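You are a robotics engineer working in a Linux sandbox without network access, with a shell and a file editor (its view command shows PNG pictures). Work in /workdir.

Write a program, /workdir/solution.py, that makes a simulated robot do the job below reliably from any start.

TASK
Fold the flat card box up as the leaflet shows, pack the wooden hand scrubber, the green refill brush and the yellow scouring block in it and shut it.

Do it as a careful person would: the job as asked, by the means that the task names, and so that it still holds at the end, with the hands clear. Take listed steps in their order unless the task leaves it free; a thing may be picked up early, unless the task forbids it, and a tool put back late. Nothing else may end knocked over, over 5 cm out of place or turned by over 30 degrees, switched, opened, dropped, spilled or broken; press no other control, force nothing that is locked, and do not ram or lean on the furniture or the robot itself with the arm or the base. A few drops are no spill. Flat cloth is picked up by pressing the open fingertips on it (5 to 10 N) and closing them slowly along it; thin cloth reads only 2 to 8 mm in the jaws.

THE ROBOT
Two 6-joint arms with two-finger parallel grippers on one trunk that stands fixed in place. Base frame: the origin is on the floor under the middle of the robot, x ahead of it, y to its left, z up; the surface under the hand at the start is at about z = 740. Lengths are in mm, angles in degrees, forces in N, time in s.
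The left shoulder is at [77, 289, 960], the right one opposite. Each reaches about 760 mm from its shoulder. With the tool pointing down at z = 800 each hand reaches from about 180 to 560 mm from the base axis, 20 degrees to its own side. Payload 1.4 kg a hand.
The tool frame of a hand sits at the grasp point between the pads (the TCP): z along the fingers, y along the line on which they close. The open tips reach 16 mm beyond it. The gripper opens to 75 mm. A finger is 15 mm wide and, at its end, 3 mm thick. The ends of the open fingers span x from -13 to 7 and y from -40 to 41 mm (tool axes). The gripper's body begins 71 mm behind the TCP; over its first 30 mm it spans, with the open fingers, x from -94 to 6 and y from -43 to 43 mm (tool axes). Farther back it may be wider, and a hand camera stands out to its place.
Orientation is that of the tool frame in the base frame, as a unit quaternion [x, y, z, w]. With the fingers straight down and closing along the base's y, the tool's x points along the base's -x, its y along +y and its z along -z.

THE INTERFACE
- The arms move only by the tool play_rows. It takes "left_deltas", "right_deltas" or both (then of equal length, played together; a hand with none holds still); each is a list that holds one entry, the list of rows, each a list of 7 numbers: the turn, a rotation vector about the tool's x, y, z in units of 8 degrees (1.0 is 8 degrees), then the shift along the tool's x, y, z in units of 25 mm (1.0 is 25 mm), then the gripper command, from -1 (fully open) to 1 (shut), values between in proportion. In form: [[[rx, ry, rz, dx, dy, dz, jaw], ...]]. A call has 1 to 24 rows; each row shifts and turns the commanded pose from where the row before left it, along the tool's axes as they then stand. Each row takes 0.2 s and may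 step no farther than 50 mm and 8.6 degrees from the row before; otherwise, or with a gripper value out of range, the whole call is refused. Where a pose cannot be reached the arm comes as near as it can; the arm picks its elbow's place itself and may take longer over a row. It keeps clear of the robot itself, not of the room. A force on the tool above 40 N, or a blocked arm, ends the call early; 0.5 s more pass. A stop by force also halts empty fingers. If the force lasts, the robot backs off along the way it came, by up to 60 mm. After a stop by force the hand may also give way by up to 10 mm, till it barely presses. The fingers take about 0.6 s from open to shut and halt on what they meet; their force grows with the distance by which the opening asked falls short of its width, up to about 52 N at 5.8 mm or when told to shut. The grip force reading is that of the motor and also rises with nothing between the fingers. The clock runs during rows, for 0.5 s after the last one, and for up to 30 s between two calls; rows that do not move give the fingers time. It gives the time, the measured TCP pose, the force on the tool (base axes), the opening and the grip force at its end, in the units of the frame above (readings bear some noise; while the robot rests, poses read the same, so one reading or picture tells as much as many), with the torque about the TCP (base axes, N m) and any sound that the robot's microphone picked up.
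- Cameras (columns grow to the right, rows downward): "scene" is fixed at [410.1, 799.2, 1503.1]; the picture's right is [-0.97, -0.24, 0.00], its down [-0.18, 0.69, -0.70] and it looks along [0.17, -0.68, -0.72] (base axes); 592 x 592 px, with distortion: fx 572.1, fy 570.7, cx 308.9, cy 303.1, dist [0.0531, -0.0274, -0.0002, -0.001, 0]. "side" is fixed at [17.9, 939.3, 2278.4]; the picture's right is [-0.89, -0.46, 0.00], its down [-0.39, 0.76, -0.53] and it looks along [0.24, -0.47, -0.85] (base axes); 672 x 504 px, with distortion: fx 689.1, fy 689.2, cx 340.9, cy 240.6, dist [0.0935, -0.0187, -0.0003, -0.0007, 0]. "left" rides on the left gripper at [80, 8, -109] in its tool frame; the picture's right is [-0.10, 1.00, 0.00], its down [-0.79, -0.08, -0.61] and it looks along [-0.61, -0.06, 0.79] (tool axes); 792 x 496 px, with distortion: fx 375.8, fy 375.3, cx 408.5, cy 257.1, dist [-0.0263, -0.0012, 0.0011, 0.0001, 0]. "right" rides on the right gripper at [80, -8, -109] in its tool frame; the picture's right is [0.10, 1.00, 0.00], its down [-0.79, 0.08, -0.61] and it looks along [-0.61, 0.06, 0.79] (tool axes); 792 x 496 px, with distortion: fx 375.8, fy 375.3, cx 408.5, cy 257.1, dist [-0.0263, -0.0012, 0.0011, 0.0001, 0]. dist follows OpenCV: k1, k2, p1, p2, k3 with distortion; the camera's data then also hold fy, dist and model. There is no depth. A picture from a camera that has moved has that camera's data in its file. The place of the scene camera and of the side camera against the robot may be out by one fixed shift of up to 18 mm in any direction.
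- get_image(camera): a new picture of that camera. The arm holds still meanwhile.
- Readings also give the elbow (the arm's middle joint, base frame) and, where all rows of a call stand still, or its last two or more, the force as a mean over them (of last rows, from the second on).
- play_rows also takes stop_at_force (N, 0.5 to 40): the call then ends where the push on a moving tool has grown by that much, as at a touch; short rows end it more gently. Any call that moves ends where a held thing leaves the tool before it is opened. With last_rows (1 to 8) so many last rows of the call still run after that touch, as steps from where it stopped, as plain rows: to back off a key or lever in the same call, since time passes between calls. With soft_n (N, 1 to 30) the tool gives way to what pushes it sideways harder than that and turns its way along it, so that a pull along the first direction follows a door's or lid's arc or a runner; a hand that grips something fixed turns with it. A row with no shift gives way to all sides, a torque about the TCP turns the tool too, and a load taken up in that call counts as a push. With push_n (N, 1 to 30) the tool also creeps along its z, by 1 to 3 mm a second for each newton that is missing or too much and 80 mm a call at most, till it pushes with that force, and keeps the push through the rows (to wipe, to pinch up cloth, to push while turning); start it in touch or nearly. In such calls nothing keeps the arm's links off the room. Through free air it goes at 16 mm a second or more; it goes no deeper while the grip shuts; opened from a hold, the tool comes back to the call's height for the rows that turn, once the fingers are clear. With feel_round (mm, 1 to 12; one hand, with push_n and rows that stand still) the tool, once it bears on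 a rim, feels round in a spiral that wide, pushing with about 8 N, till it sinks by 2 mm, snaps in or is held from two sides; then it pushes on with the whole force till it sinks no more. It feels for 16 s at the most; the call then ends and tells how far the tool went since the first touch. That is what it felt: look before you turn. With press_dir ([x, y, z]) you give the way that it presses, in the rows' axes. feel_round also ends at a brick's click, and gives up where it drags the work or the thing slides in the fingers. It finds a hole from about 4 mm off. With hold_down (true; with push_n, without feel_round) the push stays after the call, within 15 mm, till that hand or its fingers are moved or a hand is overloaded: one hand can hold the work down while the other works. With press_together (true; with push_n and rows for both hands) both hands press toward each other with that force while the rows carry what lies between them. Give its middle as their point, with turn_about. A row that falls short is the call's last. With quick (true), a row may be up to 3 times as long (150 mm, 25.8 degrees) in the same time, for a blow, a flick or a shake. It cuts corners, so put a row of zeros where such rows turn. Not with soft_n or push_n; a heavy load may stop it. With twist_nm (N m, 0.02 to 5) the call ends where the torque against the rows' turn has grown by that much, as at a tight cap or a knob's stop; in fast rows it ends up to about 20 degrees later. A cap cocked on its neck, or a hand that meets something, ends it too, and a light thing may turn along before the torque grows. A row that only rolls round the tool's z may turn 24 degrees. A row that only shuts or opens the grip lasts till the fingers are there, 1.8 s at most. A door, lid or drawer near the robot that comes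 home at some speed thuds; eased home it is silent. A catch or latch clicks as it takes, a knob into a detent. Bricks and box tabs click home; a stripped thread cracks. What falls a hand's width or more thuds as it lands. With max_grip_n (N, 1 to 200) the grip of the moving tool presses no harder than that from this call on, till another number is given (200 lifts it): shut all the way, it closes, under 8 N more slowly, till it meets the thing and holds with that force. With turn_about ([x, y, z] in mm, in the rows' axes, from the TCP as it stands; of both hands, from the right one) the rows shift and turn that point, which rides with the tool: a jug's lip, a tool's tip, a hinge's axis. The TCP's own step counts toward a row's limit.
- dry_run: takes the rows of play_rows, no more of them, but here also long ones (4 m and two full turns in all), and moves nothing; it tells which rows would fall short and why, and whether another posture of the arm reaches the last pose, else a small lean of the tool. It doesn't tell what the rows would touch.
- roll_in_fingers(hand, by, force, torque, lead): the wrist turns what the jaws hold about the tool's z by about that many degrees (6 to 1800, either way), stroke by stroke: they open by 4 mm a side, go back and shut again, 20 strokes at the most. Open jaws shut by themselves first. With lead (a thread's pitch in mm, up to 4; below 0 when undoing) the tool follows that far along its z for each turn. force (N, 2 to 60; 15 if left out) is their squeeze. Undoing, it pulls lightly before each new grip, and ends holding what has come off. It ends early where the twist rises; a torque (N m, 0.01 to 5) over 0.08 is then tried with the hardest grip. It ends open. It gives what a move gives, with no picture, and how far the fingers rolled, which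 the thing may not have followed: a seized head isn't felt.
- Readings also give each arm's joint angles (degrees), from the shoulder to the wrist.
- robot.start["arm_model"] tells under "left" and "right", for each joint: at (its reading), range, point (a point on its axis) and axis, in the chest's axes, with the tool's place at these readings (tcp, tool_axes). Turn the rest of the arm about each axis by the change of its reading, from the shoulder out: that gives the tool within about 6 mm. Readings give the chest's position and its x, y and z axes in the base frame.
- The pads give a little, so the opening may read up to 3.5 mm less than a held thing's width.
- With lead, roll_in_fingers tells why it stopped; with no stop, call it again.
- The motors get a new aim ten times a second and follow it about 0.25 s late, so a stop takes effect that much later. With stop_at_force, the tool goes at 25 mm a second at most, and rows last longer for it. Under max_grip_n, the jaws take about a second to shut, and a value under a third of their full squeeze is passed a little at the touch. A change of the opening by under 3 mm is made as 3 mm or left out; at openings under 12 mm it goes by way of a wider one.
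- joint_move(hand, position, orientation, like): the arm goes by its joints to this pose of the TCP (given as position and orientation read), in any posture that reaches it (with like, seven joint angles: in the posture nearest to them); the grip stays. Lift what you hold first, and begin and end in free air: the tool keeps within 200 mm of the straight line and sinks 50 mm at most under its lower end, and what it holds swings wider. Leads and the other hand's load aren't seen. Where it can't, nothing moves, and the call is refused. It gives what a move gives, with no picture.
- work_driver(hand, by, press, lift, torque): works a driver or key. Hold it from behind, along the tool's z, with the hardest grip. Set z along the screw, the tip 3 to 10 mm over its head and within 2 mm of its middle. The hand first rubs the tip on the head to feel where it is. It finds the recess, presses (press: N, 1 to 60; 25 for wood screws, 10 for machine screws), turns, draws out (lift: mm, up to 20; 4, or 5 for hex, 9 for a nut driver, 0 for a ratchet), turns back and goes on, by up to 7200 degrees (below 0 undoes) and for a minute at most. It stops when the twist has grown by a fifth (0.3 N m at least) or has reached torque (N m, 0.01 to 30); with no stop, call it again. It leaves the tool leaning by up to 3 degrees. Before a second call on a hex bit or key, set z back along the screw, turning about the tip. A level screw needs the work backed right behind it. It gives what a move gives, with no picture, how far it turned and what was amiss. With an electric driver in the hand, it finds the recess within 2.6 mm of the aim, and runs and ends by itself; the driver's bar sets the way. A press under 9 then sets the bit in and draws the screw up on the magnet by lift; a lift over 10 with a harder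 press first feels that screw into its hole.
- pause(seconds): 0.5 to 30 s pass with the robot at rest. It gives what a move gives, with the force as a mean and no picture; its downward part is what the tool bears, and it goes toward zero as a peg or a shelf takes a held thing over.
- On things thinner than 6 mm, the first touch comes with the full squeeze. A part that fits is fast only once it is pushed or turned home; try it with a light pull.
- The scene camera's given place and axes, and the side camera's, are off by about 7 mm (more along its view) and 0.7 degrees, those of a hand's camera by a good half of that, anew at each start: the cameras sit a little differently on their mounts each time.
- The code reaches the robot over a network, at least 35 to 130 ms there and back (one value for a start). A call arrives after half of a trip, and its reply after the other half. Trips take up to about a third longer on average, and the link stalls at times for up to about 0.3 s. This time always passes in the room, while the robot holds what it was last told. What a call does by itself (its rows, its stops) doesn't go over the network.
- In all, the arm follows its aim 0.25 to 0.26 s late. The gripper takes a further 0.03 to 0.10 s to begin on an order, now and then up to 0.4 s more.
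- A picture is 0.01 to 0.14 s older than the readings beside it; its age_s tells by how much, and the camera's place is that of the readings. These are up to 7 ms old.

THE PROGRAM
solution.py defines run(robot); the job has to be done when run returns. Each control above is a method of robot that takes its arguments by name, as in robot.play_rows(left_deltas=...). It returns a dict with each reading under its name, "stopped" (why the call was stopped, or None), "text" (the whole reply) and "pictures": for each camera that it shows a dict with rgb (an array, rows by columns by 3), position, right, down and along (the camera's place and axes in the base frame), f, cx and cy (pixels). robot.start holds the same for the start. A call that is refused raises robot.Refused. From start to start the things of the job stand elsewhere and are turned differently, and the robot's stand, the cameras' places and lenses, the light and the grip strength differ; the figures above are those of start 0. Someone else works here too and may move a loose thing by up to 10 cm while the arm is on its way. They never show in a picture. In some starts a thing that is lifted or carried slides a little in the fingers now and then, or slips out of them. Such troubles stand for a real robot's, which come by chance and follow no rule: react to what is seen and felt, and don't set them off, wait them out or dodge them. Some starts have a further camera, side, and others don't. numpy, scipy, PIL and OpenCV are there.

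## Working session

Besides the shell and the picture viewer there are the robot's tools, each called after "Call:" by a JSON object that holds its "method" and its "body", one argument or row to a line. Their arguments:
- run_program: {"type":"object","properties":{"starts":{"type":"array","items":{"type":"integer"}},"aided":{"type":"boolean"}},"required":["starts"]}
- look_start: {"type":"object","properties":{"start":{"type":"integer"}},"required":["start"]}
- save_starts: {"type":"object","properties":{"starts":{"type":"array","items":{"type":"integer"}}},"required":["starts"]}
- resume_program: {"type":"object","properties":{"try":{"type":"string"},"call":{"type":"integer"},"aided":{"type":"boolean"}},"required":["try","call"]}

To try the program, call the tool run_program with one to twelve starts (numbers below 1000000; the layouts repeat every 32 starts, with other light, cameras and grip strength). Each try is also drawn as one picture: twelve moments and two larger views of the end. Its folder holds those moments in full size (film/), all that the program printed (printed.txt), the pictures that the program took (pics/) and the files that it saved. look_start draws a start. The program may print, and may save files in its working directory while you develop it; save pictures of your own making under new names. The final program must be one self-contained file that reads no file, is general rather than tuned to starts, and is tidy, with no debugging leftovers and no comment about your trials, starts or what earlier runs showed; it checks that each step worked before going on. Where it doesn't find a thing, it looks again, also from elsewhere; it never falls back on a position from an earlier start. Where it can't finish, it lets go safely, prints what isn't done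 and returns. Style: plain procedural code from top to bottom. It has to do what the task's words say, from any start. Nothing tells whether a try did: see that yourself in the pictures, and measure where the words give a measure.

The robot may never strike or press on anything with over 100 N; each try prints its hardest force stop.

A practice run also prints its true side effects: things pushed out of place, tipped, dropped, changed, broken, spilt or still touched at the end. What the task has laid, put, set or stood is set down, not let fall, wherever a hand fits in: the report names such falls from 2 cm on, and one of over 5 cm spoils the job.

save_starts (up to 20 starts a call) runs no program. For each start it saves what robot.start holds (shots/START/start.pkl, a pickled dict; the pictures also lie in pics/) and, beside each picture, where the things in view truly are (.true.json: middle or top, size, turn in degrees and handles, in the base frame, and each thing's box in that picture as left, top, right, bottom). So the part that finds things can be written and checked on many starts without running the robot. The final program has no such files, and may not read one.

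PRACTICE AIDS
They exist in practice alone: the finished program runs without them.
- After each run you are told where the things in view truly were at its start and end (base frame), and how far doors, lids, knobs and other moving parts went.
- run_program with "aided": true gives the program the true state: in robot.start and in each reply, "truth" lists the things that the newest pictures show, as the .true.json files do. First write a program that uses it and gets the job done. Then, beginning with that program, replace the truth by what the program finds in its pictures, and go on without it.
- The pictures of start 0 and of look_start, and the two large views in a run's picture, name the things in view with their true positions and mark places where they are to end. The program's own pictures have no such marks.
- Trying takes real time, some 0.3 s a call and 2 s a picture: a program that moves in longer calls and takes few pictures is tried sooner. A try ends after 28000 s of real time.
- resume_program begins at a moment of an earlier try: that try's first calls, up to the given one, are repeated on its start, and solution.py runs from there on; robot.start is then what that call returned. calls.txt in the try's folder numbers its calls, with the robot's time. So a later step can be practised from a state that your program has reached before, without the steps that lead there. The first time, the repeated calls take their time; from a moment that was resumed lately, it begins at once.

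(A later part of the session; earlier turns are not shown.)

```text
truly, parts that move: flat card box left back ear turns from 90 (shut) to 0 (open) degrees: 0 at the start, -54.6 to 162.9 on the way, 89.5 at the end; flat card box left lid wing turns from 90 (shut) to 0 (open) degrees: 0 at the start, 0 to 163.6 on the way, 91.6 at the end; flat card box left side turns from 90 (shut) to 0 (open) degrees: 0 at the start, 0 to 153.9 on the way, 90.4 at the end; flat card box back wall turns from 90 (shut) to 0 (open) degrees: -0 at the start, -0.9 to 90.5 on the way, 87.8 at the end; flat card box left front ear turns from 90 (shut) to 0 (open) degrees: -0 at the start, -54.6 to 166 on the way, 89.6 at the end; flat card box lid turns from 90 (shut) to 0 (open) degrees: 0 at the start, -0.8 to 94.9 on the way, 94.9 at the end; flat card box lid flap turns from 90 (shut) to 0 (open) degrees: 0 at the start, 0 to 99.5 on the way, 84.9 at the end; flat card box front wall turns from 90 (shut) to 0 (open) degrees: -0 at the start, -0 to 90.6 on the way, 89.6 at the end

start 37: the program ran to its end; ended at 1842 s after 1092 calls; force stops 0; side effects: none; picture: runs/063_start37/film.png
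truly, at the start (base frame, mm): flat card box middle [459.0, 169.0, 741.0], turned -70.0 degrees; wooden hand scrubber middle [657.0, -171.0, 754.0], turned 50.0 degrees; flat card box inside top [460.0, 169.0, 743.0], turned -70.0 degrees; green refill brush middle [598.0, -110.0, 754.0], turned -134.0 degrees; yellow scouring block middle [535.0, -53.0, 754.0], turned 43.0 degrees; flat card box inner wall middle [306.0, 114.0, 741.0], turned to -0.0 degrees (shut 90.0, open 0.0); flat card box wall top middle [333.0, 123.0, 741.0], turned to -0.0 degrees (shut 90.0, open 0.0); flat card box front wall middle [362.0, 134.0, 741.0], turned to -0.0 degrees (shut 90.0, open 0.0); flat card box left front ear middle [321.0, 250.0, 741.0], turned to -0.0 degrees (shut 90.0, open 0.0); flat card box right front ear middle [404.0, 18.0, 741.0], turned to -0.0 degrees (shut 90.0, open 0.0); flat card box left side middle [417.0, 284.0, 741.0], turned to 0.0 degrees (shut 90.0, open 0.0); flat card box right side middle [500.0, 53.0, 741.0], turned to -0.0 degrees (shut 90.0, open 0.0); flat card box back wall middle [556.0, 204.0, 741.0], turned to -0.0 degrees (shut 90.0, open 0.0); flat card box left back ear middle [514.0, 319.0, 741.0], turned to 0.0 degrees (shut 90.0, open 0.0); flat card box right back ear middle [597.0, 88.0, 741.0], turned to 0.0 degrees (shut 90.0, open 0.0); grey order tray middle [596.0, -112.0, 746.0], turned 46.0 degrees
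truly, at the end (base frame, mm): flat card box middle [396.0, 114.0, 741.0], turned -5.0 degrees; wooden hand scrubber middle [442.0, 89.0, 753.0], turned -5.0 degrees; flat card box inside top [396.0, 116.0, 743.0], turned -5.0 degrees; green refill brush middle [433.0, 152.0, 753.0], turned -104.0 degrees; yellow scouring block middle [354.0, 126.0, 753.0], turned 84.0 degrees; flat card box left back ear middle [336.0, 194.0, 768.0], turned to 89.5 degrees (shut 90.0, open 0.0); flat card box back wall middle [403.0, 192.0, 768.0], turned to 87.7 degrees (shut 90.0, open 0.0); flat card box right back ear middle [470.0, 181.0, 768.0], turned to 89.5 degrees (shut 90.0, open 0.0); flat card box left lid wing middle [305.0, 127.0, 773.0], turned to 90.6 degrees (shut 90.0, open 0.0); flat card box lid middle [397.0, 121.0, 793.0], turned to 93.5 degrees (shut 90.0, open 0.0); flat card box left side middle [300.0, 123.0, 768.0], turned to 90.6 degrees (shut 90.0, open 0.0); flat card box right lid wing middle [488.0, 110.0, 773.0], turned to 91.5 degrees (shut 90.0, open 0.0)
truly, parts that move: flat card box inner wall turns from 90 (shut) to 0 (open) degrees: -0 at the start, -2.2 to 104.4 on the way, 97.8 at the end; flat card box wall top turns from 90 (shut) to 0 (open) degrees: -0 at the start, -0 to 97.9 on the way, 81.4 at the end; flat card box front wall turns from 90 (shut) to 0 (open) degrees: -0 at the start, -0.1 to 90.5 on the way, 89.5 at the end; flat card box left front ear turns from 90 (shut) to 0 (open) degrees: -0 at the start, -32.8 to 158.7 on the way, 89.6 at the end; flat card box right front ear turns from 90 (shut) to 0 (open) degrees: -0 at the start, -57.3 to 162.2 on the way, 89.6 at the end; flat card box left side turns from 90 (shut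) to 0 (open) degrees: 0 at the start, 0 to 148.2 on the way, 90.6 at the end; flat card box right side turns from 90 (shut) to 0 (open) degrees: -0 at the start, -0 to 154.7 on the way, 90.6 at the end; flat card box back wall turns from 90 (shut) to 0 (open) degrees: -0 at the start, -1.4 to 90.5 on the way, 87.7 at the end

start 13: the program ran to its end; ended at 1641 s after 950 calls; force stops 0; side effects: none; picture: runs/063_start13/film.png
truly, at the start (base frame, mm): flat card box middle [330.0, 224.0, 741.0], turned -112.0 degrees; wooden hand scrubber middle [434.0, -106.0, 754.0], turned 102.0 degrees; flat card box inside top [332.0, 224.0, 743.0], turned -112.0 degrees; green refill brush middle [350.0, -116.0, 754.0], turned -82.0 degrees; yellow scouring block middle [266.0, -131.0, 754.0], turned 95.0 degrees; flat card box right side middle [284.0, 110.0, 741.0], turned to 0.0 degrees (shut 90.0, open 0.0); flat card box front wall middle [234.0, 263.0, 741.0], turned to -0.0 degrees (shut 90.0, open 0.0); grey order tray middle [350.0, -119.0, 746.0], turned 98.0 degrees; flat card box right front ear middle [189.0, 149.0, 741.0], turned to -0.0 degrees (shut 90.0, open 0.0); flat card box wall top middle [207.0, 275.0, 741.0], turned to -0.0 degrees (shut 90.0, open 0.0); flat card box inner wall middle [180.0, 286.0, 741.0], turned to -0.0 degrees (shut 90.0, open 0.0); flat card box back wall middle [426.0, 185.0, 741.0], turned to -0.0 degrees (shut 90.0, open 0.0); flat card box right back ear middle [379.0, 72.0, 741.0], turned to 0.0 degrees (shut 90.0, open 0.0); flat card box left side middle [377.0, 339.0, 741.0], turned to 0.0 degrees (shut 90.0, open 0.0); flat card box left front ear middle [282.0, 377.0, 741.0],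 turned to -0.0 degrees (shut 90.0, open 0.0); flat card box right lid wing middle [477.0, 43.0, 741.0], turned to 0.0 degrees (shut 90.0, open 0.0)
truly, at the end (base frame, mm): flat card box middle [383.0, 117.0, 741.0], turned -7.0 degrees; wooden hand scrubber middle [413.0, 93.0, 753.0], turned 174.0 degrees; flat card box inside top [383.0, 119.0, 743.0], turned -7.0 degrees; green refill brush middle [413.0, 152.0, 753.0], turned 56.0 degrees; yellow scouring block middle [342.0, 134.0, 753.0], turned 84.0 degrees; flat card box left back ear middle [325.0, 198.0, 768.0], turned to 89.5 degrees (shut 90.0, open 0.0); flat card box back wall middle [392.0, 194.0, 768.0], turned to 87.8 degrees (shut 90.0, open 0.0); flat card box right back ear middle [458.0, 182.0, 768.0], turned to 89.8 degrees (shut 90.0, open 0.0); flat card box left lid wing middle [292.0, 133.0, 771.0], turned to 89.7 degrees (shut 90.0, open 0.0); flat card box lid middle [384.0, 124.0, 791.0], turned to 94.9 degrees (shut 90.0, open 0.0); flat card box left side middle [287.0, 129.0, 768.0], turned to 90.7 degrees (shut 90.0, open 0.0); tea towel middle [541.0, 682.0, 760.0], its own corners [[654.0, 607.0, 769.0], [654.0, 756.0, 745.0], [440.0, 756.0, 745.0], [432.0, 611.0, 764.0]], 25% lying open; white towel tub middle [543.0, 680.0, 765.0], turned -90.0 degrees; grey order tray middle [345.0, -117.0, 746.0], turned 98.0 degrees; flat card box right lid wing middle [475.0, 111.0, 771.0], turned to 90.3 degrees (shut 90.0, open 0.0)
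truly, parts that move: flat card box right side turns from 90 (shut) to 0 (open) degrees: 0 at the start, 0 to 150.5 on the way, 89.7 at the end; flat card box front wall turns from 90 (shut) to 0 (open) degrees: -0 at the start, -0 to 90.5 on the way, 89.6 at the end; flat card box right front ear turns from 90 (shut) to 0 (open) degrees: -0 at the start, -41.5 to 165.1 on the way, 89.6 at the end; flat card box wall top turns from 90 (shut) to 0 (open) degrees: -0 at the start, -0 to 98.6 on the way, 80.2 at the end; flat card box inner wall turns from 90 (shut) to 0 (open) degrees: -0 at the start, -0 to 109.7 on the way, 98.9 at the end; flat card box back wall turns from 90 (shut) to 0 (open) degrees: -0 at the start, -1.3 to 90.5 on the way, 87.8 at the end; flat card box right back ear turns from 90 (shut) to 0 (open) degrees: 0 at the start, -41.5 to 166.8 on the way, 89.8 at the end; flat card box left side turns from 90 (shut) to 0 (open) degrees: 0 at the start, 0 to 147.7 on the way, 90.7 at the end

start 29: the program ran to its end; ended at 1939 s after 1091 calls; force stops 2, the hardest at 55 N; side effects: none; picture: runs/063_start29/film.png
truly, at the start (base frame, mm): flat card box middle [437.0, 203.0, 741.0], turned -13.0 degrees; wooden hand scrubber middle [566.0, -66.0, 754.0], turned 156.0 degrees; flat card box inside top [437.0, 204.0, 743.0], turned -13.0 degrees; green refill brush middle [524.0, -140.0, 754.0], turned -28.0 degrees; yellow scouring block middle [487.0, -216.0, 754.0], turned 149.0 degrees; flat card box left front ear middle [294.0, 131.0, 741.0], turned to -0.0 degrees (shut 90.0, open 0.0); flat card box left side middle [317.0, 231.0, 741.0], turned to 0.0 degrees (shut 90.0, open 0.0); flat card box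 wall top middle [406.0, 73.0, 741.0], turned to -0.0 degrees (shut 90.0, open 0.0); flat card box inner wall middle [400.0, 45.0, 741.0], turned to 0.0 degrees (shut 90.0, open 0.0); flat card box front wall middle [413.0, 102.0, 741.0], turned to -0.0 degrees (shut 90.0, open 0.0); flat card box left back ear middle [341.0, 331.0, 741.0], turned to 0.0 degrees (shut 90.0, open 0.0); flat card box right front ear middle [533.0, 75.0, 741.0], turned to -0.0 degrees (shut 90.0, open 0.0); flat card box back wall middle [460.0, 303.0, 741.0], turned to -0.0 degrees (shut 90.0, open 0.0); flat card box right side middle [557.0, 175.0, 741.0], turned to 0.0 degrees (shut 90.0, open 0.0); flat card box left lid wing middle [374.0, 428.0, 741.0], turned to 0.0 degrees (shut 90.0, open 0.0)
truly, at the end (base frame, mm): flat card box middle [389.0, 109.0, 741.0], turned -7.0 degrees; wooden hand scrubber middle [422.0, 84.0, 753.0], turned 173.0 degrees; flat card box inside top [389.0, 111.0, 743.0], turned -7.0 degrees; green refill brush middle [426.0, 145.0, 753.0], turned 75.0 degrees; flat card box left back ear middle [332.0, 190.0, 768.0], turned to 89.5 degrees (shut 90.0, open 0.0); flat card box back wall middle [399.0, 186.0, 768.0], turned to 87.7 degrees (shut 90.0, open 0.0); flat card box right back ear middle [464.0, 173.0, 768.0], turned to 89.5 degrees (shut 90.0, open 0.0); flat card box left lid wing middle [297.0, 125.0, 772.0], turned to 88.2 degrees (shut 90.0, open 0.0); flat card box lid middle [389.0, 116.0, 793.0], turned to 93.7 degrees (shut 90.0, open 0.0); flat card box left side middle [293.0, 121.0, 768.0], turned to 90.6 degrees (shut 90.0, open 0.0)
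truly, parts that move: flat card box left front ear turns from 90 (shut) to 0 (open) degrees: -0 at the start, -39.1 to 155.7 on the way, 89.6 at the end; flat card box left side turns from 90 (shut) to 0 (open) degrees: 0 at the start, 0 to 149.9 on the way, 90.6 at the end; flat card box wall top turns from 90 (shut) to 0 (open) degrees: -0 at the start, -0 to 98.7 on the way, 80.6 at the end; flat card box inner wall turns from 90 (shut) to 0 (open) degrees: 0 at the start, -2.2 to 105.5 on the way, 98.6 at the end; flat card box front wall turns from 90 (shut) to 0 (open) degrees: -0 at the start, -0 to 90.6 on the way, 89.5 at the end; flat card box left back ear turns from 90 (shut) to 0 (open) degrees: 0 at the start, -39 to 159.2 on the way, 89.5 at the end; flat card box right front ear turns from 90 (shut) to 0 (open) degrees: -0 at the start, -51.5 to 165.7 on the way, 89.6 at the end; flat card box back wall turns from 90 (shut) to 0 (open) degrees: -0 at the start, -1.5 to 90.5 on the way, 87.7 at the end

start 30: the program ran to its end; ended at 1851 s after 1072 calls; force stops 0; side effects: none; picture: runs/063_start30/film.png
truly, at the start (base frame, mm): flat card box middle [536.0, 151.0, 741.0], turned 21.0 degrees; wooden hand scrubber middle [617.0, -126.0, 754.0], turned 113.0 degrees; flat card box inside top [536.0, 152.0, 743.0], turned 21.0 degrees; green refill brush middle [535.0, -150.0, 754.0], turned -71.0 degrees; yellow scouring block middle [456.0, -180.0, 754.0], turned 106.0 degrees; flat card box left side middle [421.0, 107.0, 741.0], turned to 0.0 degrees (shut 90.0, open 0.0); flat card box left back ear middle [385.0, 203.0, 741.0], turned to 0.0 degrees (shut 90.0, open 0.0); flat card box left front ear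 middle [458.0, 11.0, 741.0], turned to -0.0 degrees (shut 90.0, open 0.0); grey order tray middle [536.0, -153.0, 746.0], turned 109.0 degrees; flat card box left lid wing middle [359.0, 302.0, 741.0], turned to 0.0 degrees (shut 90.0, open 0.0); flat card box back wall middle [499.0, 247.0, 741.0], turned to -0.0 degrees (shut 90.0, open 0.0); flat card box front wall middle [573.0, 54.0, 741.0], turned to -0.0 degrees (shut 90.0, open 0.0); flat card box wall top middle [584.0, 26.0, 741.0], turned to -0.0 degrees (shut 90.0, open 0.0); flat card box inner wall middle [594.0, -1.0, 741.0], turned to 0.0 degrees (shut 90.0, open 0.0); flat card box lid middle [465.0, 339.0, 741.0], turned to 0.0 degrees (shut 90.0, open 0.0); flat card box right side middle [651.0, 195.0, 741.0], turned to 0.0 degrees (shut 90.0, open 0.0)
truly, at the end (base frame, mm): flat card box middle [398.0, 116.0, 741.0], turned -7.0 degrees; wooden hand scrubber middle [433.0, 90.0, 753.0], turned 174.0 degrees; flat card box inside top [398.0, 117.0, 743.0], turned -7.0 degrees; green refill brush middle [431.0, 145.0, 753.0], turned -47.0 degrees; flat card box left back ear middle [340.0, 196.0, 768.0], turned to 89.5 degrees (shut 90.0, open 0.0); flat card box back wall middle [407.0, 193.0, 768.0], turned to 87.7 degrees (shut 90.0, open 0.0); flat card box left lid wing middle [309.0, 130.0, 773.0], turned to 95.3 degrees (shut 90.0, open 0.0); flat card box right back ear middle [473.0, 181.0, 768.0], turned to 89.5 degrees (shut 90.0, open 0.0); flat card box lid middle [399.0, 123.0, 793.0], turned to 93.7 degrees (shut 90.0, open 0.0); flat card box left side middle [302.0, 127.0, 768.0], turned to 90.3 degrees (shut 90.0, open 0.0); flat card box right lid wing middle [490.0,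 109.0, 772.0], turned to 88.7 degrees (shut 90.0, open 0.0)
truly, parts that move: flat card box left side turns from 90 (shut) to 0 (open) degrees: 0 at the start, 0 to 148.3 on the way, 90.3 at the end; flat card box left back ear turns from 90 (shut) to 0 (open) degrees: 0 at the start, -34.1 to 165 on the way, 89.5 at the end; flat card box left front ear turns from 90 (shut) to 0 (open) degrees: -0 at the start, -34.1 to 162 on the way, 89.6 at the end; flat card box left lid wing turns from 90 (shut) to 0 (open) degrees: 0 at the start, 0 to 166.8 on the way, 95.3 at the end; flat card box back wall turns from 90 (shut) to 0 (open) degrees: -0 at the start, -1.1 to 90.5 on the way, 87.7 at the end; flat card box front wall turns from 90 (shut) to 0 (open) degrees: -0 at the start, -0 to 90.5 on the way, 89.5 at the end; flat card box wall top turns from 90 (shut) to 0 (open) degrees: -0 at the start, -0 to 98.1 on the way, 80.6 at the end; flat card box inner wall turns from 90 (shut) to 0 (open) degrees: 0 at the start, 0 to 104 on the way, 98.5 at the end

start 31: the program ran to its end; ended at 1605 s after 905 calls; force stops 0; side effects: order tray was pushed out of place; picture: runs/063_start31/film.png
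truly, at the start (base frame, mm): flat card box middle [425.0, 184.0, 741.0], turned -54.0 degrees; wooden hand scrubber middle [617.0, -130.0, 754.0], turned 100.0 degrees; flat card box inside top [427.0, 185.0, 743.0], turned -54.0 degrees; green refill brush middle [533.0, -135.0, 754.0], turned -84.0 degrees; yellow scouring block middle [448.0, -146.0, 754.0], turned 93.0 degrees; flat card box front wall middle [342.0, 123.0, 741.0], turned to -0.0 degrees (shut 90.0, open 0.0); flat card box wall top middle [317.0, 106.0, 741.0], turned to -0.0 degrees (shut 90.0, open 0.0); flat card box left front ear middle [270.0, 224.0, 741.0], turned to -0.0 degrees (shut 90.0, open 0.0); flat card box inner wall middle [294.0, 89.0, 741.0], turned to -0.0 degrees (shut 90.0, open 0.0); flat card box left side middle [353.0, 284.0, 741.0], turned to 0.0 degrees (shut 90.0, open 0.0); flat card box right front ear middle [414.0, 24.0, 741.0], turned to -0.0 degrees (shut 90.0, open 0.0); flat card box right side middle [498.0, 84.0, 741.0], turned to 0.0 degrees (shut 90.0, open 0.0); flat card box back wall middle [509.0, 244.0, 741.0], turned to -0.0 degrees (shut 90.0, open 0.0); flat card box left back ear middle [436.0, 344.0, 741.0], turned to 0.0 degrees (shut 90.0, open 0.0); flat card box right back ear middle [581.0, 144.0, 741.0], turned to 0.0 degrees (shut 90.0, open 0.0); flat card box lid middle [589.0, 302.0, 741.0], turned to 0.0 degrees (shut 90.0, open 0.0)
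truly, at the end (base frame, mm): flat card box middle [398.0, 116.0, 741.0], turned -6.0 degrees; wooden hand scrubber middle [665.0, -122.0, 754.0], turned 100.0 degrees; flat card box inside top [399.0, 117.0, 743.0], turned -6.0 degrees; green refill brush middle [432.0, 150.0, 753.0], turned -50.0 degrees; yellow scouring block middle [358.0, 131.0, 753.0], turned 85.0 degrees; flat card box lid flap middle [415.0, 285.0, 926.0], turned to 46.4 degrees (shut 90.0, open 0.0); flat card box left lid wing middle [323.0, 255.0, 852.0], turned to 98.4 degrees (shut 90.0, open 0.0); flat card box lid middle [413.0, 263.0, 841.0], turned to 24.7 degrees (shut 90.0, open 0.0); flat card box right lid wing middle [504.0, 237.0, 852.0], turned to 88.1 degrees (shut 90.0, open 0.0); flat card box left back ear middle [339.0, 197.0, 768.0], turned to 86.4 degrees (shut 90.0, open 0.0); flat card box back wall middle [408.0, 212.0, 759.0], turned to 40.2 degrees (shut 90.0, open 0.0); flat card box right back ear middle [473.0, 182.0, 769.0], turned to 90.6 degrees (shut 90.0, open 0.0); flat card box left side middle [302.0, 125.0, 768.0], turned to 90.0 degrees (shut 90.0, open 0.0)
truly, parts that move: flat card box front wall turns from 90 (shut) to 0 (open) degrees: -0 at the start, -0 to 90.5 on the way, 89.5 at the end; flat card box wall top turns from 90 (shut) to 0 (open) degrees: -0 at the start, -0 to 97.5 on the way, 80.3 at the end; flat card box left front ear turns from 90 (shut) to 0 (open) degrees: -0 at the start, -38.9 to 159.2 on the way, 89.6 at the end; flat card box inner wall turns from 90 (shut) to 0 (open) degrees: -0 at the start, -0 to 105 on the way, 98.8 at the end; flat card box left side turns from 90 (shut) to 0 (open) degrees: 0 at the start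, 0 to 149.6 on the way, 90 at the end; flat card box right front ear turns from 90 (shut) to 0 (open) degrees: -0 at the start, -17.2 to 159 on the way, 89.6 at the end; flat card box right side turns from 90 (shut) to 0 (open) degrees: 0 at the start, 0 to 142.4 on the way, 88.7 at the end; flat card box back wall turns from 90 (shut) to 0 (open) degrees: -0 at the start, -0.8 to 90.5 on the way, 40.2 at the end

start 35: the program ran to its end; ended at 1133 s after 617 calls; force stops 0; side effects: order box left dust is still touched; picture: runs/063_start35/film.png
truly, at the start (base frame, mm): flat card box middle [431.0, 230.0, 741.0], turned -43.0 degrees; wooden hand scrubber middle [357.0, -82.0, 754.0], turned -102.0 degrees; flat card box inside top [432.0, 232.0, 743.0], turned -43.0 degrees; green refill brush middle [438.0, -109.0, 754.0], turned 74.0 degrees; yellow scouring block middle [520.0, -130.0, 754.0], turned -109.0 degrees; flat card box left front ear middle [271.0, 239.0, 741.0], turned to -0.0 degrees (shut 90.0, open 0.0); flat card box front wall middle [360.0, 155.0, 741.0], turned to -0.0 degrees (shut 90.0, open 0.0); flat card box left side middle [340.0, 314.0, 741.0], turned to 0.0 degrees (shut 90.0, open 0.0); flat card box wall top middle [340.0, 133.0, 741.0], turned to -0.0 degrees (shut 90.0, open 0.0); flat card box inner wall middle [320.0, 111.0, 741.0], turned to 0.0 degrees (shut 90.0, open 0.0); flat card box left back ear middle [410.0, 389.0, 741.0], turned to 0.0 degrees (shut 90.0, open 0.0); flat card box back wall middle [501.0, 306.0, 741.0], turned to -0.0 degrees (shut 90.0, open 0.0); flat card box right front ear middle [451.0, 71.0, 741.0], turned to -0.0 degrees (shut 90.0, open 0.0); flat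 card box right side middle [521.0, 146.0, 741.0], turned to 0.0 degrees (shut 90.0, open 0.0); flat card box right back ear middle [591.0, 222.0, 741.0], turned to 0.0 degrees (shut 90.0, open 0.0); flat card box left lid wing middle [488.0, 457.0, 741.0], turned to 0.0 degrees (shut 90.0, open 0.0)
truly, at the end (base frame, mm): flat card box middle [315.0, -64.0, 826.0], turned 57.0 degrees; wooden hand scrubber middle [357.0, -82.0, 754.0], turned -102.0 degrees; flat card box inside top [313.0, -63.0, 827.0], turned 57.0 degrees; green refill brush middle [438.0, -109.0, 754.0], turned 74.0 degrees; yellow scouring block middle [520.0, -130.0, 754.0], turned -109.0 degrees; flat card box inner wall middle [385.0, -158.0, 922.0], turned to -0.7 degrees (shut 90.0, open 0.0); flat card box left front ear middle [321.0, -168.0, 849.0], turned to 84.0 degrees (shut 90.0, open 0.0); flat card box wall top middle [382.0, -143.0, 897.0], turned to 6.4 degrees (shut 90.0, open 0.0); flat card box front wall middle [375.0, -127.0, 873.0], turned to 40.7 degrees (shut 90.0, open 0.0); flat card box left side middle [253.0, -143.0, 811.0], turned to 86.7 degrees (shut 90.0, open 0.0); flat card box right lid wing middle [236.0, 151.0, 788.0], turned to -1.0 degrees (shut 90.0, open 0.0); flat card box right front ear middle [389.0, -61.0, 901.0], turned to 87.2 degrees (shut 90.0, open 0.0); tea towel middle [541.0, 682.0, 760.0], its own corners [[654.0, 607.0, 769.0], [654.0, 756.0, 745.0], [440.0, 756.0, 745.0], [432.0, 611.0, 764.0]], 25% lying open; white towel tub middle [543.0, 680.0, 765.0], turned -90.0 degrees; flat card box right back ear middle [284.0, 32.0, 852.0], turned to 88.3 degrees (shut 90.0, open 0.0); flat card box left back ear middle [212.0, -73.0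, 799.0], turned to 83.5 degrees (shut 90.0, open 0.0)
truly, parts that move: flat card box left front ear turns from 90 (shut) to 0 (open) degrees: -0 at the start, -34.8 to 156.3 on the way, 84 at the end; flat card box front wall turns from 90 (shut) to 0 (open) degrees: -0 at the start, -0.1 to 90.5 on the way, 40.7 at the end; flat card box left side turns from 90 (shut) to 0 (open) degrees: 0 at the start, 0 to 148.7 on the way, 86.7 at the end; flat card box wall top turns from 90 (shut) to 0 (open) degrees: -0 at the start, -0 to 54.4 on the way, 6.4 at the end; flat card box inner wall turns from 90 (shut) to 0 (open) degrees: 0 at the start, -2.8 to 12.4 on the way, -0.7 at the end; flat card box left back ear turns from 90 (shut) to 0 (open) degrees: 0 at the start, -34.7 to 156.7 on the way, 83.5 at the end; flat card box back wall turns from 90 (shut) to 0 (open) degrees: -0 at the start, -7.4 to 3.4 on the way, -3.9 at the end; flat card box right front ear turns from 90 (shut) to 0 (open) degrees: -0 at the start, -38.3 to 161 on the way, 87.2 at the end
```

```bash
cd /workdir/dev; for s in 17 3 35 23 31 29; do echo == $s; grep -n "PRINT\|ODD" ../runs/063_start$s/log.txt | cut -c1-200 | grep -v "held thing" | tail -12; done
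```

```text
== 17
141:  ODD None None ['left hand out of reach, approached as far as the arm can: row 1 (row 1: the arm would meet the other arm; short by 7.0 mm and 1.0 degrees)']
142:  ODD None None ['right hand out of reach, approached as far as the arm can: row 1 (row 1: the arm would meet the other arm; short by 5.0 mm and 0.0 degrees)']
143:PRINT the right arm was held up
182:PRINT the inner wall is not between the fingers
187:PRINT the box is not to be seen as it should be
191:PRINT the box is not to be seen as it should be. Not done: rolling the front wall, folding the back wall, folding the wings in, laying the tray down, folding the flap in, packing, shutting the lid
== 3
154:PRINT the inner wall is not between the fingers
155:  ODD None None ["left hand out of reach, approached as far as the arm can: row 14 (row 14: the arm would meet the robot's body; short by 3.0 mm and 2.0 degrees)"]
156:PRINT the left arm was held up
157:  ODD thud None []
159:  ODD None None ["left hand out of reach, approached as far as the arm can: row 1 (row 1: the arm would meet the robot's body; short by 3.0 mm and 1.0 degrees)"]
160:PRINT the left arm was held up. Not done: rolling the front wall, folding the back wall, folding the wings in, laying the tray down, folding the flap in, packing, shutting the lid
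== 35
165:PRINT the inner wall is not between the fingers
169:PRINT the box is not to be seen as it should be
173:PRINT the box is not to be seen as it should be. Not done: rolling the front wall, folding the back wall, folding the wings in, laying the tray down, folding the flap in, packing, shutting the lid
== 23
119:  ODD click, click None []
225:PRINT the lid is out of reach
238:PRINT the lid is out of reach
251:PRINT the lid is out of reach
264:PRINT the lid is out of reach
277:PRINT the lid is out of reach
290:PRINT the lid is out of reach
303:PRINT the lid is out of reach
316:PRINT the lid is out of reach
329:PRINT the lid is out of reach
342:PRINT the lid is out of reach
344:PRINT the lid could not be folded. Not done: shutting the lid
== 31
127:  ODD click, click None []
226:PRINT the wooden hand scrubber is not between the fingers
227:  ODD None stopped in row 23 (right hand): the arm was blocked; the commanded pose is now the measured one []
229:PRINT the right arm was held up. Not done: packing, shutting the lid
== 29
32:  ODD None stopped in row 3 (left hand): the force on the tool passed its limit at 42 N (the readings are from after the stop); the commanded pose is now the measured one []
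34:PRINT the left arm was held up
40:  ODD None stopped in row 3 (left hand): the force on the tool passed its limit at 55 N (the readings are from after the stop); the commanded pose is now the measured one []
42:PRINT the left arm was held up
150:  ODD click, click None []
201: [3 3.0N r41] [10 3.7N r41] [15 4.7N r40] [19 5.7N r40] [51 6.2N r34]PRINT the right hand is far off its path
```

```bash
cd /workdir/dev; cat d_fold.py | sed -n 1,330p
```

```text
# ---------------------------------------------------------------- planning a stroke, holding the card down

GOOD, POOR = -1., -2.  # values of a plan: good enough as the box lies, and not to be tried


def plan_stroke(h, poses, gaps, boxes, low, high, cost, skip=(), other=None):
    """The best parameters of a stroke. poses(P) gives the tool's pose at each of the box's states."""
    def score(P):
        T = poses(P[:, None])
        q = joints(h, T)
        jumps = np.abs(np.diff(q, axis=1)).max((1, 2)) > 120
        return (merit(q, clearance(h, q, gaps, boxes, other, skip, False), 5).min(1) - cost(P) - 3 * jumps
                + merit(joints(h, backed(T[:, [0, -1]], 50)), 99).min(1) / 2)

    return search(score, low, high)


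def swept_balls(h, poses, gap, force=(0, 0, 0)):
    """The room that an arm takes in these poses, and where it is commanded to be to push with this force."""
    q = joints(h, poses).reshape(-1, 6)
    middles, radii = arm_balls(h, np.vstack([q, q + load_for(h, q, force)]), gap)
    return middles.reshape(-1, 3), np.tile(radii, len(middles))


def off_table(points):
    return np.maximum(S['edge'] + 15 - points[..., 0], 0) / 10


def plan_hold(h, other, boxes, low, high, aim=(0, 0), leeway=(300, 300), height=CARD):
    """A pose over the blank in which the shut fingertips press down, clear of the other arm and of the panels.
    They must not lean far the way they close, or they catch the card."""
    touched = lying() if height == CARD else FRONT

    def poses(P):
        return shift(vec(P[..., 3], P[..., 4], height)) @ leaning(P) @ shift(-TIP)

    def score(P):
        T = blank_pose() @ poses(P)
        q = joints(h, T)
        every = np.repeat(q[:, None], np.broadcast(*boxes.values()).size, 1)
        tips = np.repeat(apply(T, TIP)[:, None, None], every.shape[1], 1)
        clear = np.minimum(clearance(h, every, 0, boxes, tips=False), box_distance(tips, boxes, touched)[..., 0] - 6).min(1)
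        pressed = q + load_for(h, q, -24 * UP)
        strain = np.maximum(np.abs(pressed - q).max(1) / 14 - 1, 0) + 15 * np.maximum(np.abs(T[:, 2, 1]) - .53, 0)
        middles, radii = arm_balls(h, np.array([q, pressed]), 0)
        clear = np.minimum(clear, (body_distance(middles) - radii).min((0, 2)) + 5)
        apart = (arm_distance(middles, other) - radii).min((0, 2))
        return (merit(q, np.minimum(clear, apart / 2)) + merit(joints(h, backed(T, 70)), 99) + merit(pressed, 99) / 2
                - norm(norm(slack(h, q))) / 25 + .25 - strain + np.minimum(apart / 60 - 1, 0) / 3 - off_table(apply(T, TIP))
                - (norm(P[:, :2]) / 100)**2 - norm((P[:, 3:] - aim) / leeway)**2)

    best, value = search(score, (-50, -50, -180, *low), (50, 50, 180, *high))
    return poses(best), value


def hold(h, spot, against=(0, 0, 0), force=20):
    approach(h, blank_pose() @ spot, 70, 0)
    S[h]['holds'] = T = blank_pose() @ spot
    go(h, backed(T, 6), exact=True)
    q = joints(h, T)
    load = load_for(h, q, -force * UP)
    felt = np.linalg.solve(jacobian(h, q, TIP).T, STIFFNESS * (load + np.clip(load, -FRICTION, FRICTION)))[:3]
    go(h, T, step=2, force=-force * min(1, 25 / norm(felt), 14 / np.abs(load).max()) * UP)
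    if norm(against):
        follow(h, [q], load=S[h]['load'] + load_for(h, q, against))
    hand, share = S[h], min(1, 28 / norm(S['reply'][h + '_wrist_force']))
    send(h, [hand['q'] + share * (hand['command'] - hand['q'])] * 2)
    show('holds', h)


def let_go(h):
    T = S[h].pop('holds')
    go(h, shift(4 * UP) @ T, step=2)
    go(h, stand_off(h, T, 70))


def ease_off(h, poses, gaps=None):
    follow(h, joints(h, poses), gaps, np.linspace(S[h]['load'], 0, len(poses) + 1)[1:])


def pusher(name, points, tilt, lean, flip, reach):
    """Poses in which the jaws close across a panel's crease and a fingertip is at the points. The wrist tilts
    outward and leans along the crease; reach is the fingertip's distance outward from the middle of the jaws."""
    out, sign = outward(name), np.where(flip > 0, 1, -1)
    R = rz(atand(out[1], out[0])) @ ry(tilt) @ rx(lean) @ rz(-90 * sign) @ DOWN
    return shift(points) @ R @ shift(-TIP - vec(0, sign * reach, 0))


def outward(name):
    return (blank_pose() @ CREASES[name])[:3, 0]


def bear(h, T, finger, out, push):
    """Sets a fingertip on the table outside its place in pose T and pushes it inward. Gives the table's felt height."""
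    go(h, shift(5 * out + 5 * UP) @ T, exact=True)
    q = joints(h, shift(5 * out - 1.5 * UP) @ T)
    follow(h, [q], load=load_for(h, q, -3 * UP, finger))
    felt = shift((apply(true_pose(h), finger) - apply(T, finger)) * UP)
    show('table', h, finger)
    q = joints(h, felt @ T)
    follow(h, [q, q], load=load_for(h, q, -push * out - [[2], [1]] * UP, finger), tail=1)
    show('bears', h, finger)
    return felt


def prying_cost(h, name, P, edge):
    """There must be bare table to start from, and the push must not be lost in the joints' friction."""
    q, out = joints(h, pusher(name, edge, P[..., 0], P[..., 1], P[..., 2], 37.5)), outward(name)
    return (off_table(edge + 8 * out) + np.maximum(1.5 - room_distance(edge + 15 * out) / 18, 0)
            + np.maximum(norm(out @ slack(h, q)) - 9, 0) / 12)


def more_push():
    """Each new attempt pries harder, till the third."""
    return 1.5 * (S['attempt'] % 3)


def pry(h, name, P, edge, pushes):
    """Raises a flat panel's edge along these points: the outer finger bears on it and takes it along by friction."""
    out, pushes = outward(name), pushes + more_push()
    poses = pusher(name, edge, P[0], P[1], P[2], 37.5)
    finger = TIP + [0, 37.5 * np.sign(out @ poses[0][:3, 1]), 0]
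    travel(h, joints(h, shift(5 * out + 35 * UP) @ poses[0]), 75)
    poses = bear(h, poses[0], finger, out, pushes[0]) @ poses
    q = joints(h, np.concatenate([poses[1:], shift(np.outer([0, 10, 20, 30], out)) @ poses[-1]]))
    follow(h, q, load=load_for(h, q, -np.r_[pushes[1:], pushes[-1] / 2, 0, 0, 0][:, None] * out, finger))
    show('pried', h, finger, h)


# ---------------------------------------------------------------- the sides and the lid's wings

FLAPS = {}  # width, middle of the straight edge, room along it, where the other hand may hold
for hand_name in HANDS:
    near, far = sorted((-55 * SIDE[hand_name], 15 * SIDE[hand_name]))
    FLAPS[hand_name + ' side'] = 53.5, 0, 25, (near, -55), (far, 55)
    FLAPS[hand_name + ' lid wing'] = 45, -212 * SIDE[hand_name], 12, (near, 165), (far, 255)


def side_poses(name, P, a):
    """The parameters: tilt while prying, lean, which finger, place along the crease, tilt while pushing."""
    points = face(name, state({name: a}), FLAPS[name][0] + np.interp(a, [0, 45], [-4, -12.5]), P[..., 3], .5)
    points[..., 2] = np.maximum(points[..., 2], TABLE + 1.5)
    return pusher(name, points, P[..., 4], P[..., 1], P[..., 2], 17)


def first_angle(name):
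    """Where the finger starts behind a panel: on the table, unless the panel stands well up."""
    return S['box'][name] - 22 if S['box'][name] > 35 else 0


def plan_side(h, name, goal):
    width, middle, room, *holding = FLAPS[name]
    a = np.array([0, 40, first_angle(name), 90, goal])
    used = np.arange(2 if a[2] else 0, 5)

    def poses(P):
        edge = face(name, state({name: a[:2]}), width, P[..., 3])
        prying = pusher(name, edge, P[..., 0], P[..., 1], P[..., 2], 37.5)
        return np.concatenate([prying, side_poses(name, P, a[2:])], -3)[..., used, :, :]

    def cost(P):
        prying = prying_cost(h, name, P, face(name, state({name: 0}), width, P[:, 3]))
        return (((P - [8, 0, 0, middle, 38]) / [30, 50, 99, 100, 50])**2).sum(1) + prying * (not a[2])

    P, value = plan_stroke(h, poses, np.where(used < 2, 75, 34), state({name: a[used]}), (6, -15, -1, middle - room, 25),
                           (16, 15, 1, middle + room, 45), cost)
    out = outward(name)
    work = swept_balls(h, poses(P)[-2:], 34, -5 * out - 6 * UP)
    if not a[2]:
        work = join(work, swept_balls(h, poses(P)[:2], 75, -12 * out))
    aim, leeway = (0, P[3] * PANELS[name][1][0]), (300, 300 if a[2] else 100)
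    spot, held = plan_hold(OTHER[h], work, state({name: a[2:]}), *holding, aim, leeway) if value > POOR else (None, 0)
    return value + held, h, P, spot


def pushed_angle(name, T, gap):
    """The angle to which the fingertips, at pose T, push a panel from its outer face; gap's sign picks the finger."""
    X = apply(inv(hinge(name)) @ T, [(x, gap / 2 + y * np.sign(gap), 15.5) for x in (-4.2, 6.8) for y in (0, 2.4)])
    return ((atand(X[:, 2], X[:, 0]) + 90) % 360 - 90 + atand(CARD / 2, norm(X[:, ::2]))).max()


def fold_side(name, goal, h, P, spot):
    """Gets a finger under the panel and pushes it over to the goal, from where it springs back."""
    finger, out, aim, felt = TIP + [0, 17 * np.sign(P[2]), 0], outward(name), first_angle(name), np.eye(4)
    hold(OTHER[h], spot, (3 + more_push()) * out)
    approach(h, side_poses(name, P, aim), 55, 34)
    ears = [ear for ear in EARS if PANELS[ear][0] == name and S['box'][ear] < 5]
    S['unsure'] = [([name], ANGLES)] + [(ears, np.arange(-36, 1, 4))] * bool(ears)
    if S['box'][name] < 6:
        pry(h, name, P, face(name, state({name: np.linspace(0, 44, 8)}), FLAPS[name][0], P[3]), np.full(8, 10.))
    if aim:
        go(h, side_poses(name, P, aim), exact=True)
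    else:
        start = shift(4 * out) @ side_poses(name, P, 0)
        travel(h, joints(h, shift(15 * out + 25 * UP) @ start), 34)
        felt = bear(h, start, finger, out, 5)
    force = 3
    for _ in range(16):
        aim = pushed_angle(name, inv(felt) @ true_pose(h), 2 * finger[1])
        debug(' [%.0f %.1fN r%.0f]' % (aim, force, norm(apply(inv(hinge(name)) @ inv(felt) @ true_pose(h), finger)[::2])), end='')
        if aim > goal - 2:
            break
        a = aim + min(goal - aim, 18) * np.array([1, 2, 3]) / 3
        ways = plane(name, state({name: a + np.interp(a, [0, 45], [40, 0])}))[:, :3, 2]
        force = push(h, felt @ side_poses(name, P, a), ways, force, most=12 if goal > 100 else 5, point=finger)
    show('over', h, finger, h)
    ease_off(h, side_poses(name, P, np.linspace(aim, min(aim, 90) - 20, 9)))
    set_gap(h, 60)
    back_off(h, 50)
    S['box'].update({name: max((aim - 18) * 2 / 3, 0), **dict.fromkeys(ears, -14)})
    let_go(OTHER[h])


# ---------------------------------------------------------------- the ears

def ear_poses(name, P, a):
    """The shut fingertips go round low down, but lift the ear over the slots in the base. The parameters are the
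    tool's leans and roll, at 0 and at 155."""
    low = apply(inv(CREASES[name]) @ CREASES[PANELS[name][0]], [6, 0, 0])[1]
    points = face(name, state({name: a}), 47, low, 4)
    points[..., 2] = TABLE + np.interp(a, [45, 95, 115, 150], [8.5, 20, 21, 12])
    late = np.clip(np.asarray(a) / 155, 0, 1)[..., None]
    return shift(points) @ leaning(P[..., :3] * (1 - late) + (P[..., 3:] + P[..., :3] * [0, 0, 1]) * late) @ shift(-TIP)


def plan_ear(h, name, goal):
    """The fingers must meet the ear at its lower edge: higher up they would push the side over instead."""
    a = np.array([-30, 0, 30, 55, 110, goal - 5])
    planes = plane(name, state({name: a, PANELS[name][0]: 88}))
    x0, x1, thick = finger_section(-29)
    corners = [(x, y, -29) for x in (x0, x1) for y in (-thick, thick)]

    def cost(P):
        spare = -apply(inv(planes) @ ear_poses(name, P[:, None], a), corners)[..., 2].max(2)
        return np.maximum([4, 11, 10, 5, -8, -2] - spare, 0).max(1) / 10 + ((P / [120, 120, 999, 90, 90, 400])**2).sum(1)

    P, value = plan_stroke(h, lambda P: ear_poses(name, P, a), 0, None, (-45, -45, -180, -40, -40, -120),
                           (45, 45, 180, 40, 40, 120), cost, [name])
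    work = swept_balls(h, ear_poses(name, P, a), 0, 4 * planes[:, :3, 2])
    spot, held = plan_hold(OTHER[h], work, state({name: a[1::2]}), (-70, -120), (70, 160)) if value > POOR else (None, 0)
    return value + held, h, P, spot


def fold_ear(name, goal, h, P, spot):
    a = np.linspace(S['box'][name] - 20, goal, 31)
    hold(OTHER[h], spot)
    approach(h, ear_poses(name, P, a[0]), 60, 0)
    S['unsure'] = [([PANELS[name][0]], ANGLES[14:25]), ([name], np.arange(-32, 113, 4))]
    path, ways, force = ear_poses(name, P, a), plane(name, state({name: a + 10}))[:, :3, 2], 0
    go(h, path[0], exact=True)
    for i in range(1, 31, 5):
        force = push(h, path[i:i + 5], ways[i:i + 5], force, most=6)
        debug(' [%.0f %.1fN]' % (a[i + 4], force), end='')
    show('over', h, TIP, h)
    ease_off(h, ear_poses(name, P, np.linspace(goal, 60, 14)))
    back_off(h, 60)
    S['box'][name] = 85
    let_go(OTHER[h])


# ---------------------------------------------------------------- the front wall

ROLL = np.array([  # angles of the three panels, fingertip from the inner wall's crease, tilt, opening
    (0, 0, 0, 42, 44, 0), (10, 13, 13, 38, 44, 0), (8, 29, 29, 16, 44, 0), (45, 23, 22, 12, 42, 0),
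    (90, 30, 10, 14, 40, 36), (90, 48, 17, 22, 40, 46), (90, 68, 27, 23, 38, 41), (90, 86, 37, 20, 32, 31),
    (90, 98, 47, 17, 22, 21), (90, 98, 62, 21, 12, 17), (90, 98, 54, 38, 0, 27)], float)
RAISED, ROLLED = 4, 10
FRONT = ('front wall', 'wall top', 'inner wall')
SEATED = dict(zip(FRONT, (90, 84, 96)))
FRONT_STATES = np.array([(wall, *top) for wall in range(0, 61, 10) for top in (
    (0, 0), (10, 0), (20, 2), (30, 3), (42, 4), (56, 4), (70, 4), (84, 6), (52, 18), (57, 35), (57, 51), (45, 66))]
                        + [(90, 70, 108), (90, 84, 96)])


def roll_state(k):
    *angles, radius, tilt, gap = [np.interp(k, np.arange(len(ROLL)), column) for column in ROLL.T]
    return state(dict(zip(FRONT, angles))), radius, tilt, gap


def roll_poses(P, k):
    """The inner finger pushes the inner wall up and over, while the outer one comes to back the front wall.
    It keeps near the inner wall's crease, or that would take all the bend and leave the tabs too high.
    The parameters: tilt while prying, lean, which finger, place along the crease."""
    box, radius, tilt, gap = roll_state(k)
    points = face('inner wall', box, radius, P[..., 3], 1.5)
    points[..., 2] = np.maximum(points[..., 2], TABLE + 4)
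    return pusher('front wall', points, tilt, P[..., 1], P[..., 2], -gap / 2)


def roll_begin():
    """Where in the roll the wall is taken up, as far as it has sprung back."""
    wall, *top = (S['box'][name] for name in FRONT)
    return 6 if wall > 30 and sum(top) > 75 else 3 if wall > 35 else 0


def roll_start(P, begin):
    out = outward('front wall')
    return shift(40 * out + 7 * UP if begin else 15 * out) @ roll_poses(P, np.full(1, begin))


def plan_roll(h, name, end):
    begin, flat = roll_begin(), state(dict.fromkeys(FRONT, np.zeros(1)))
    k = np.unique(np.clip([0, 2, 3, 5, 7, 10], begin, end))

    def poses(P):
        prying = pusher(name, face(name, flat, 110.7, P[..., 3]), P[..., 0], P[..., 1], P[..., 2], 37.5)
        return np.concatenate([roll_start(P, begin) if begin else prying, roll_poses(P, k)], -3)

    def cost(P):
        prying = prying_cost(h, name, P, face(name, flat, 110.7, P[:, 3]))
        return (((P - [8, 0, 0, 0]) / [30, 40, 99, 60])**2).sum(1) + prying * (not begin)

    P, value = plan_stroke(h, poses, [ROLL[begin, 5] if begin else 75, *ROLL[k, 5]], roll_state(np.r_[begin, k])[0],
                           (6, -12, -1, -18), (16, 12, 1, 18), cost, FRONT)
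    work = swept_balls(h, poses(P), 50, -5 * outward(name) - 2 * UP)
    spot, held = plan_hold(OTHER[h], work, roll_state(k[::2])[0], (-70, 0), (70, 55), (0, 15)) if value > POOR else (None, 0)
    return value + held, h, P, spot, end


def plan_front(h, name, _):
    """Where there is no room to reach the whole roll, the wall is only raised at first: then it needs less."""
    plans = [plan_roll(h, name, ROLLED)]
    if plans[0][0] < GOOD and not roll_begin():
        value, *how = plan_roll(h, name, RAISED)
        plans.append((value + GOOD, *how))
    return max(plans, key=first)
```

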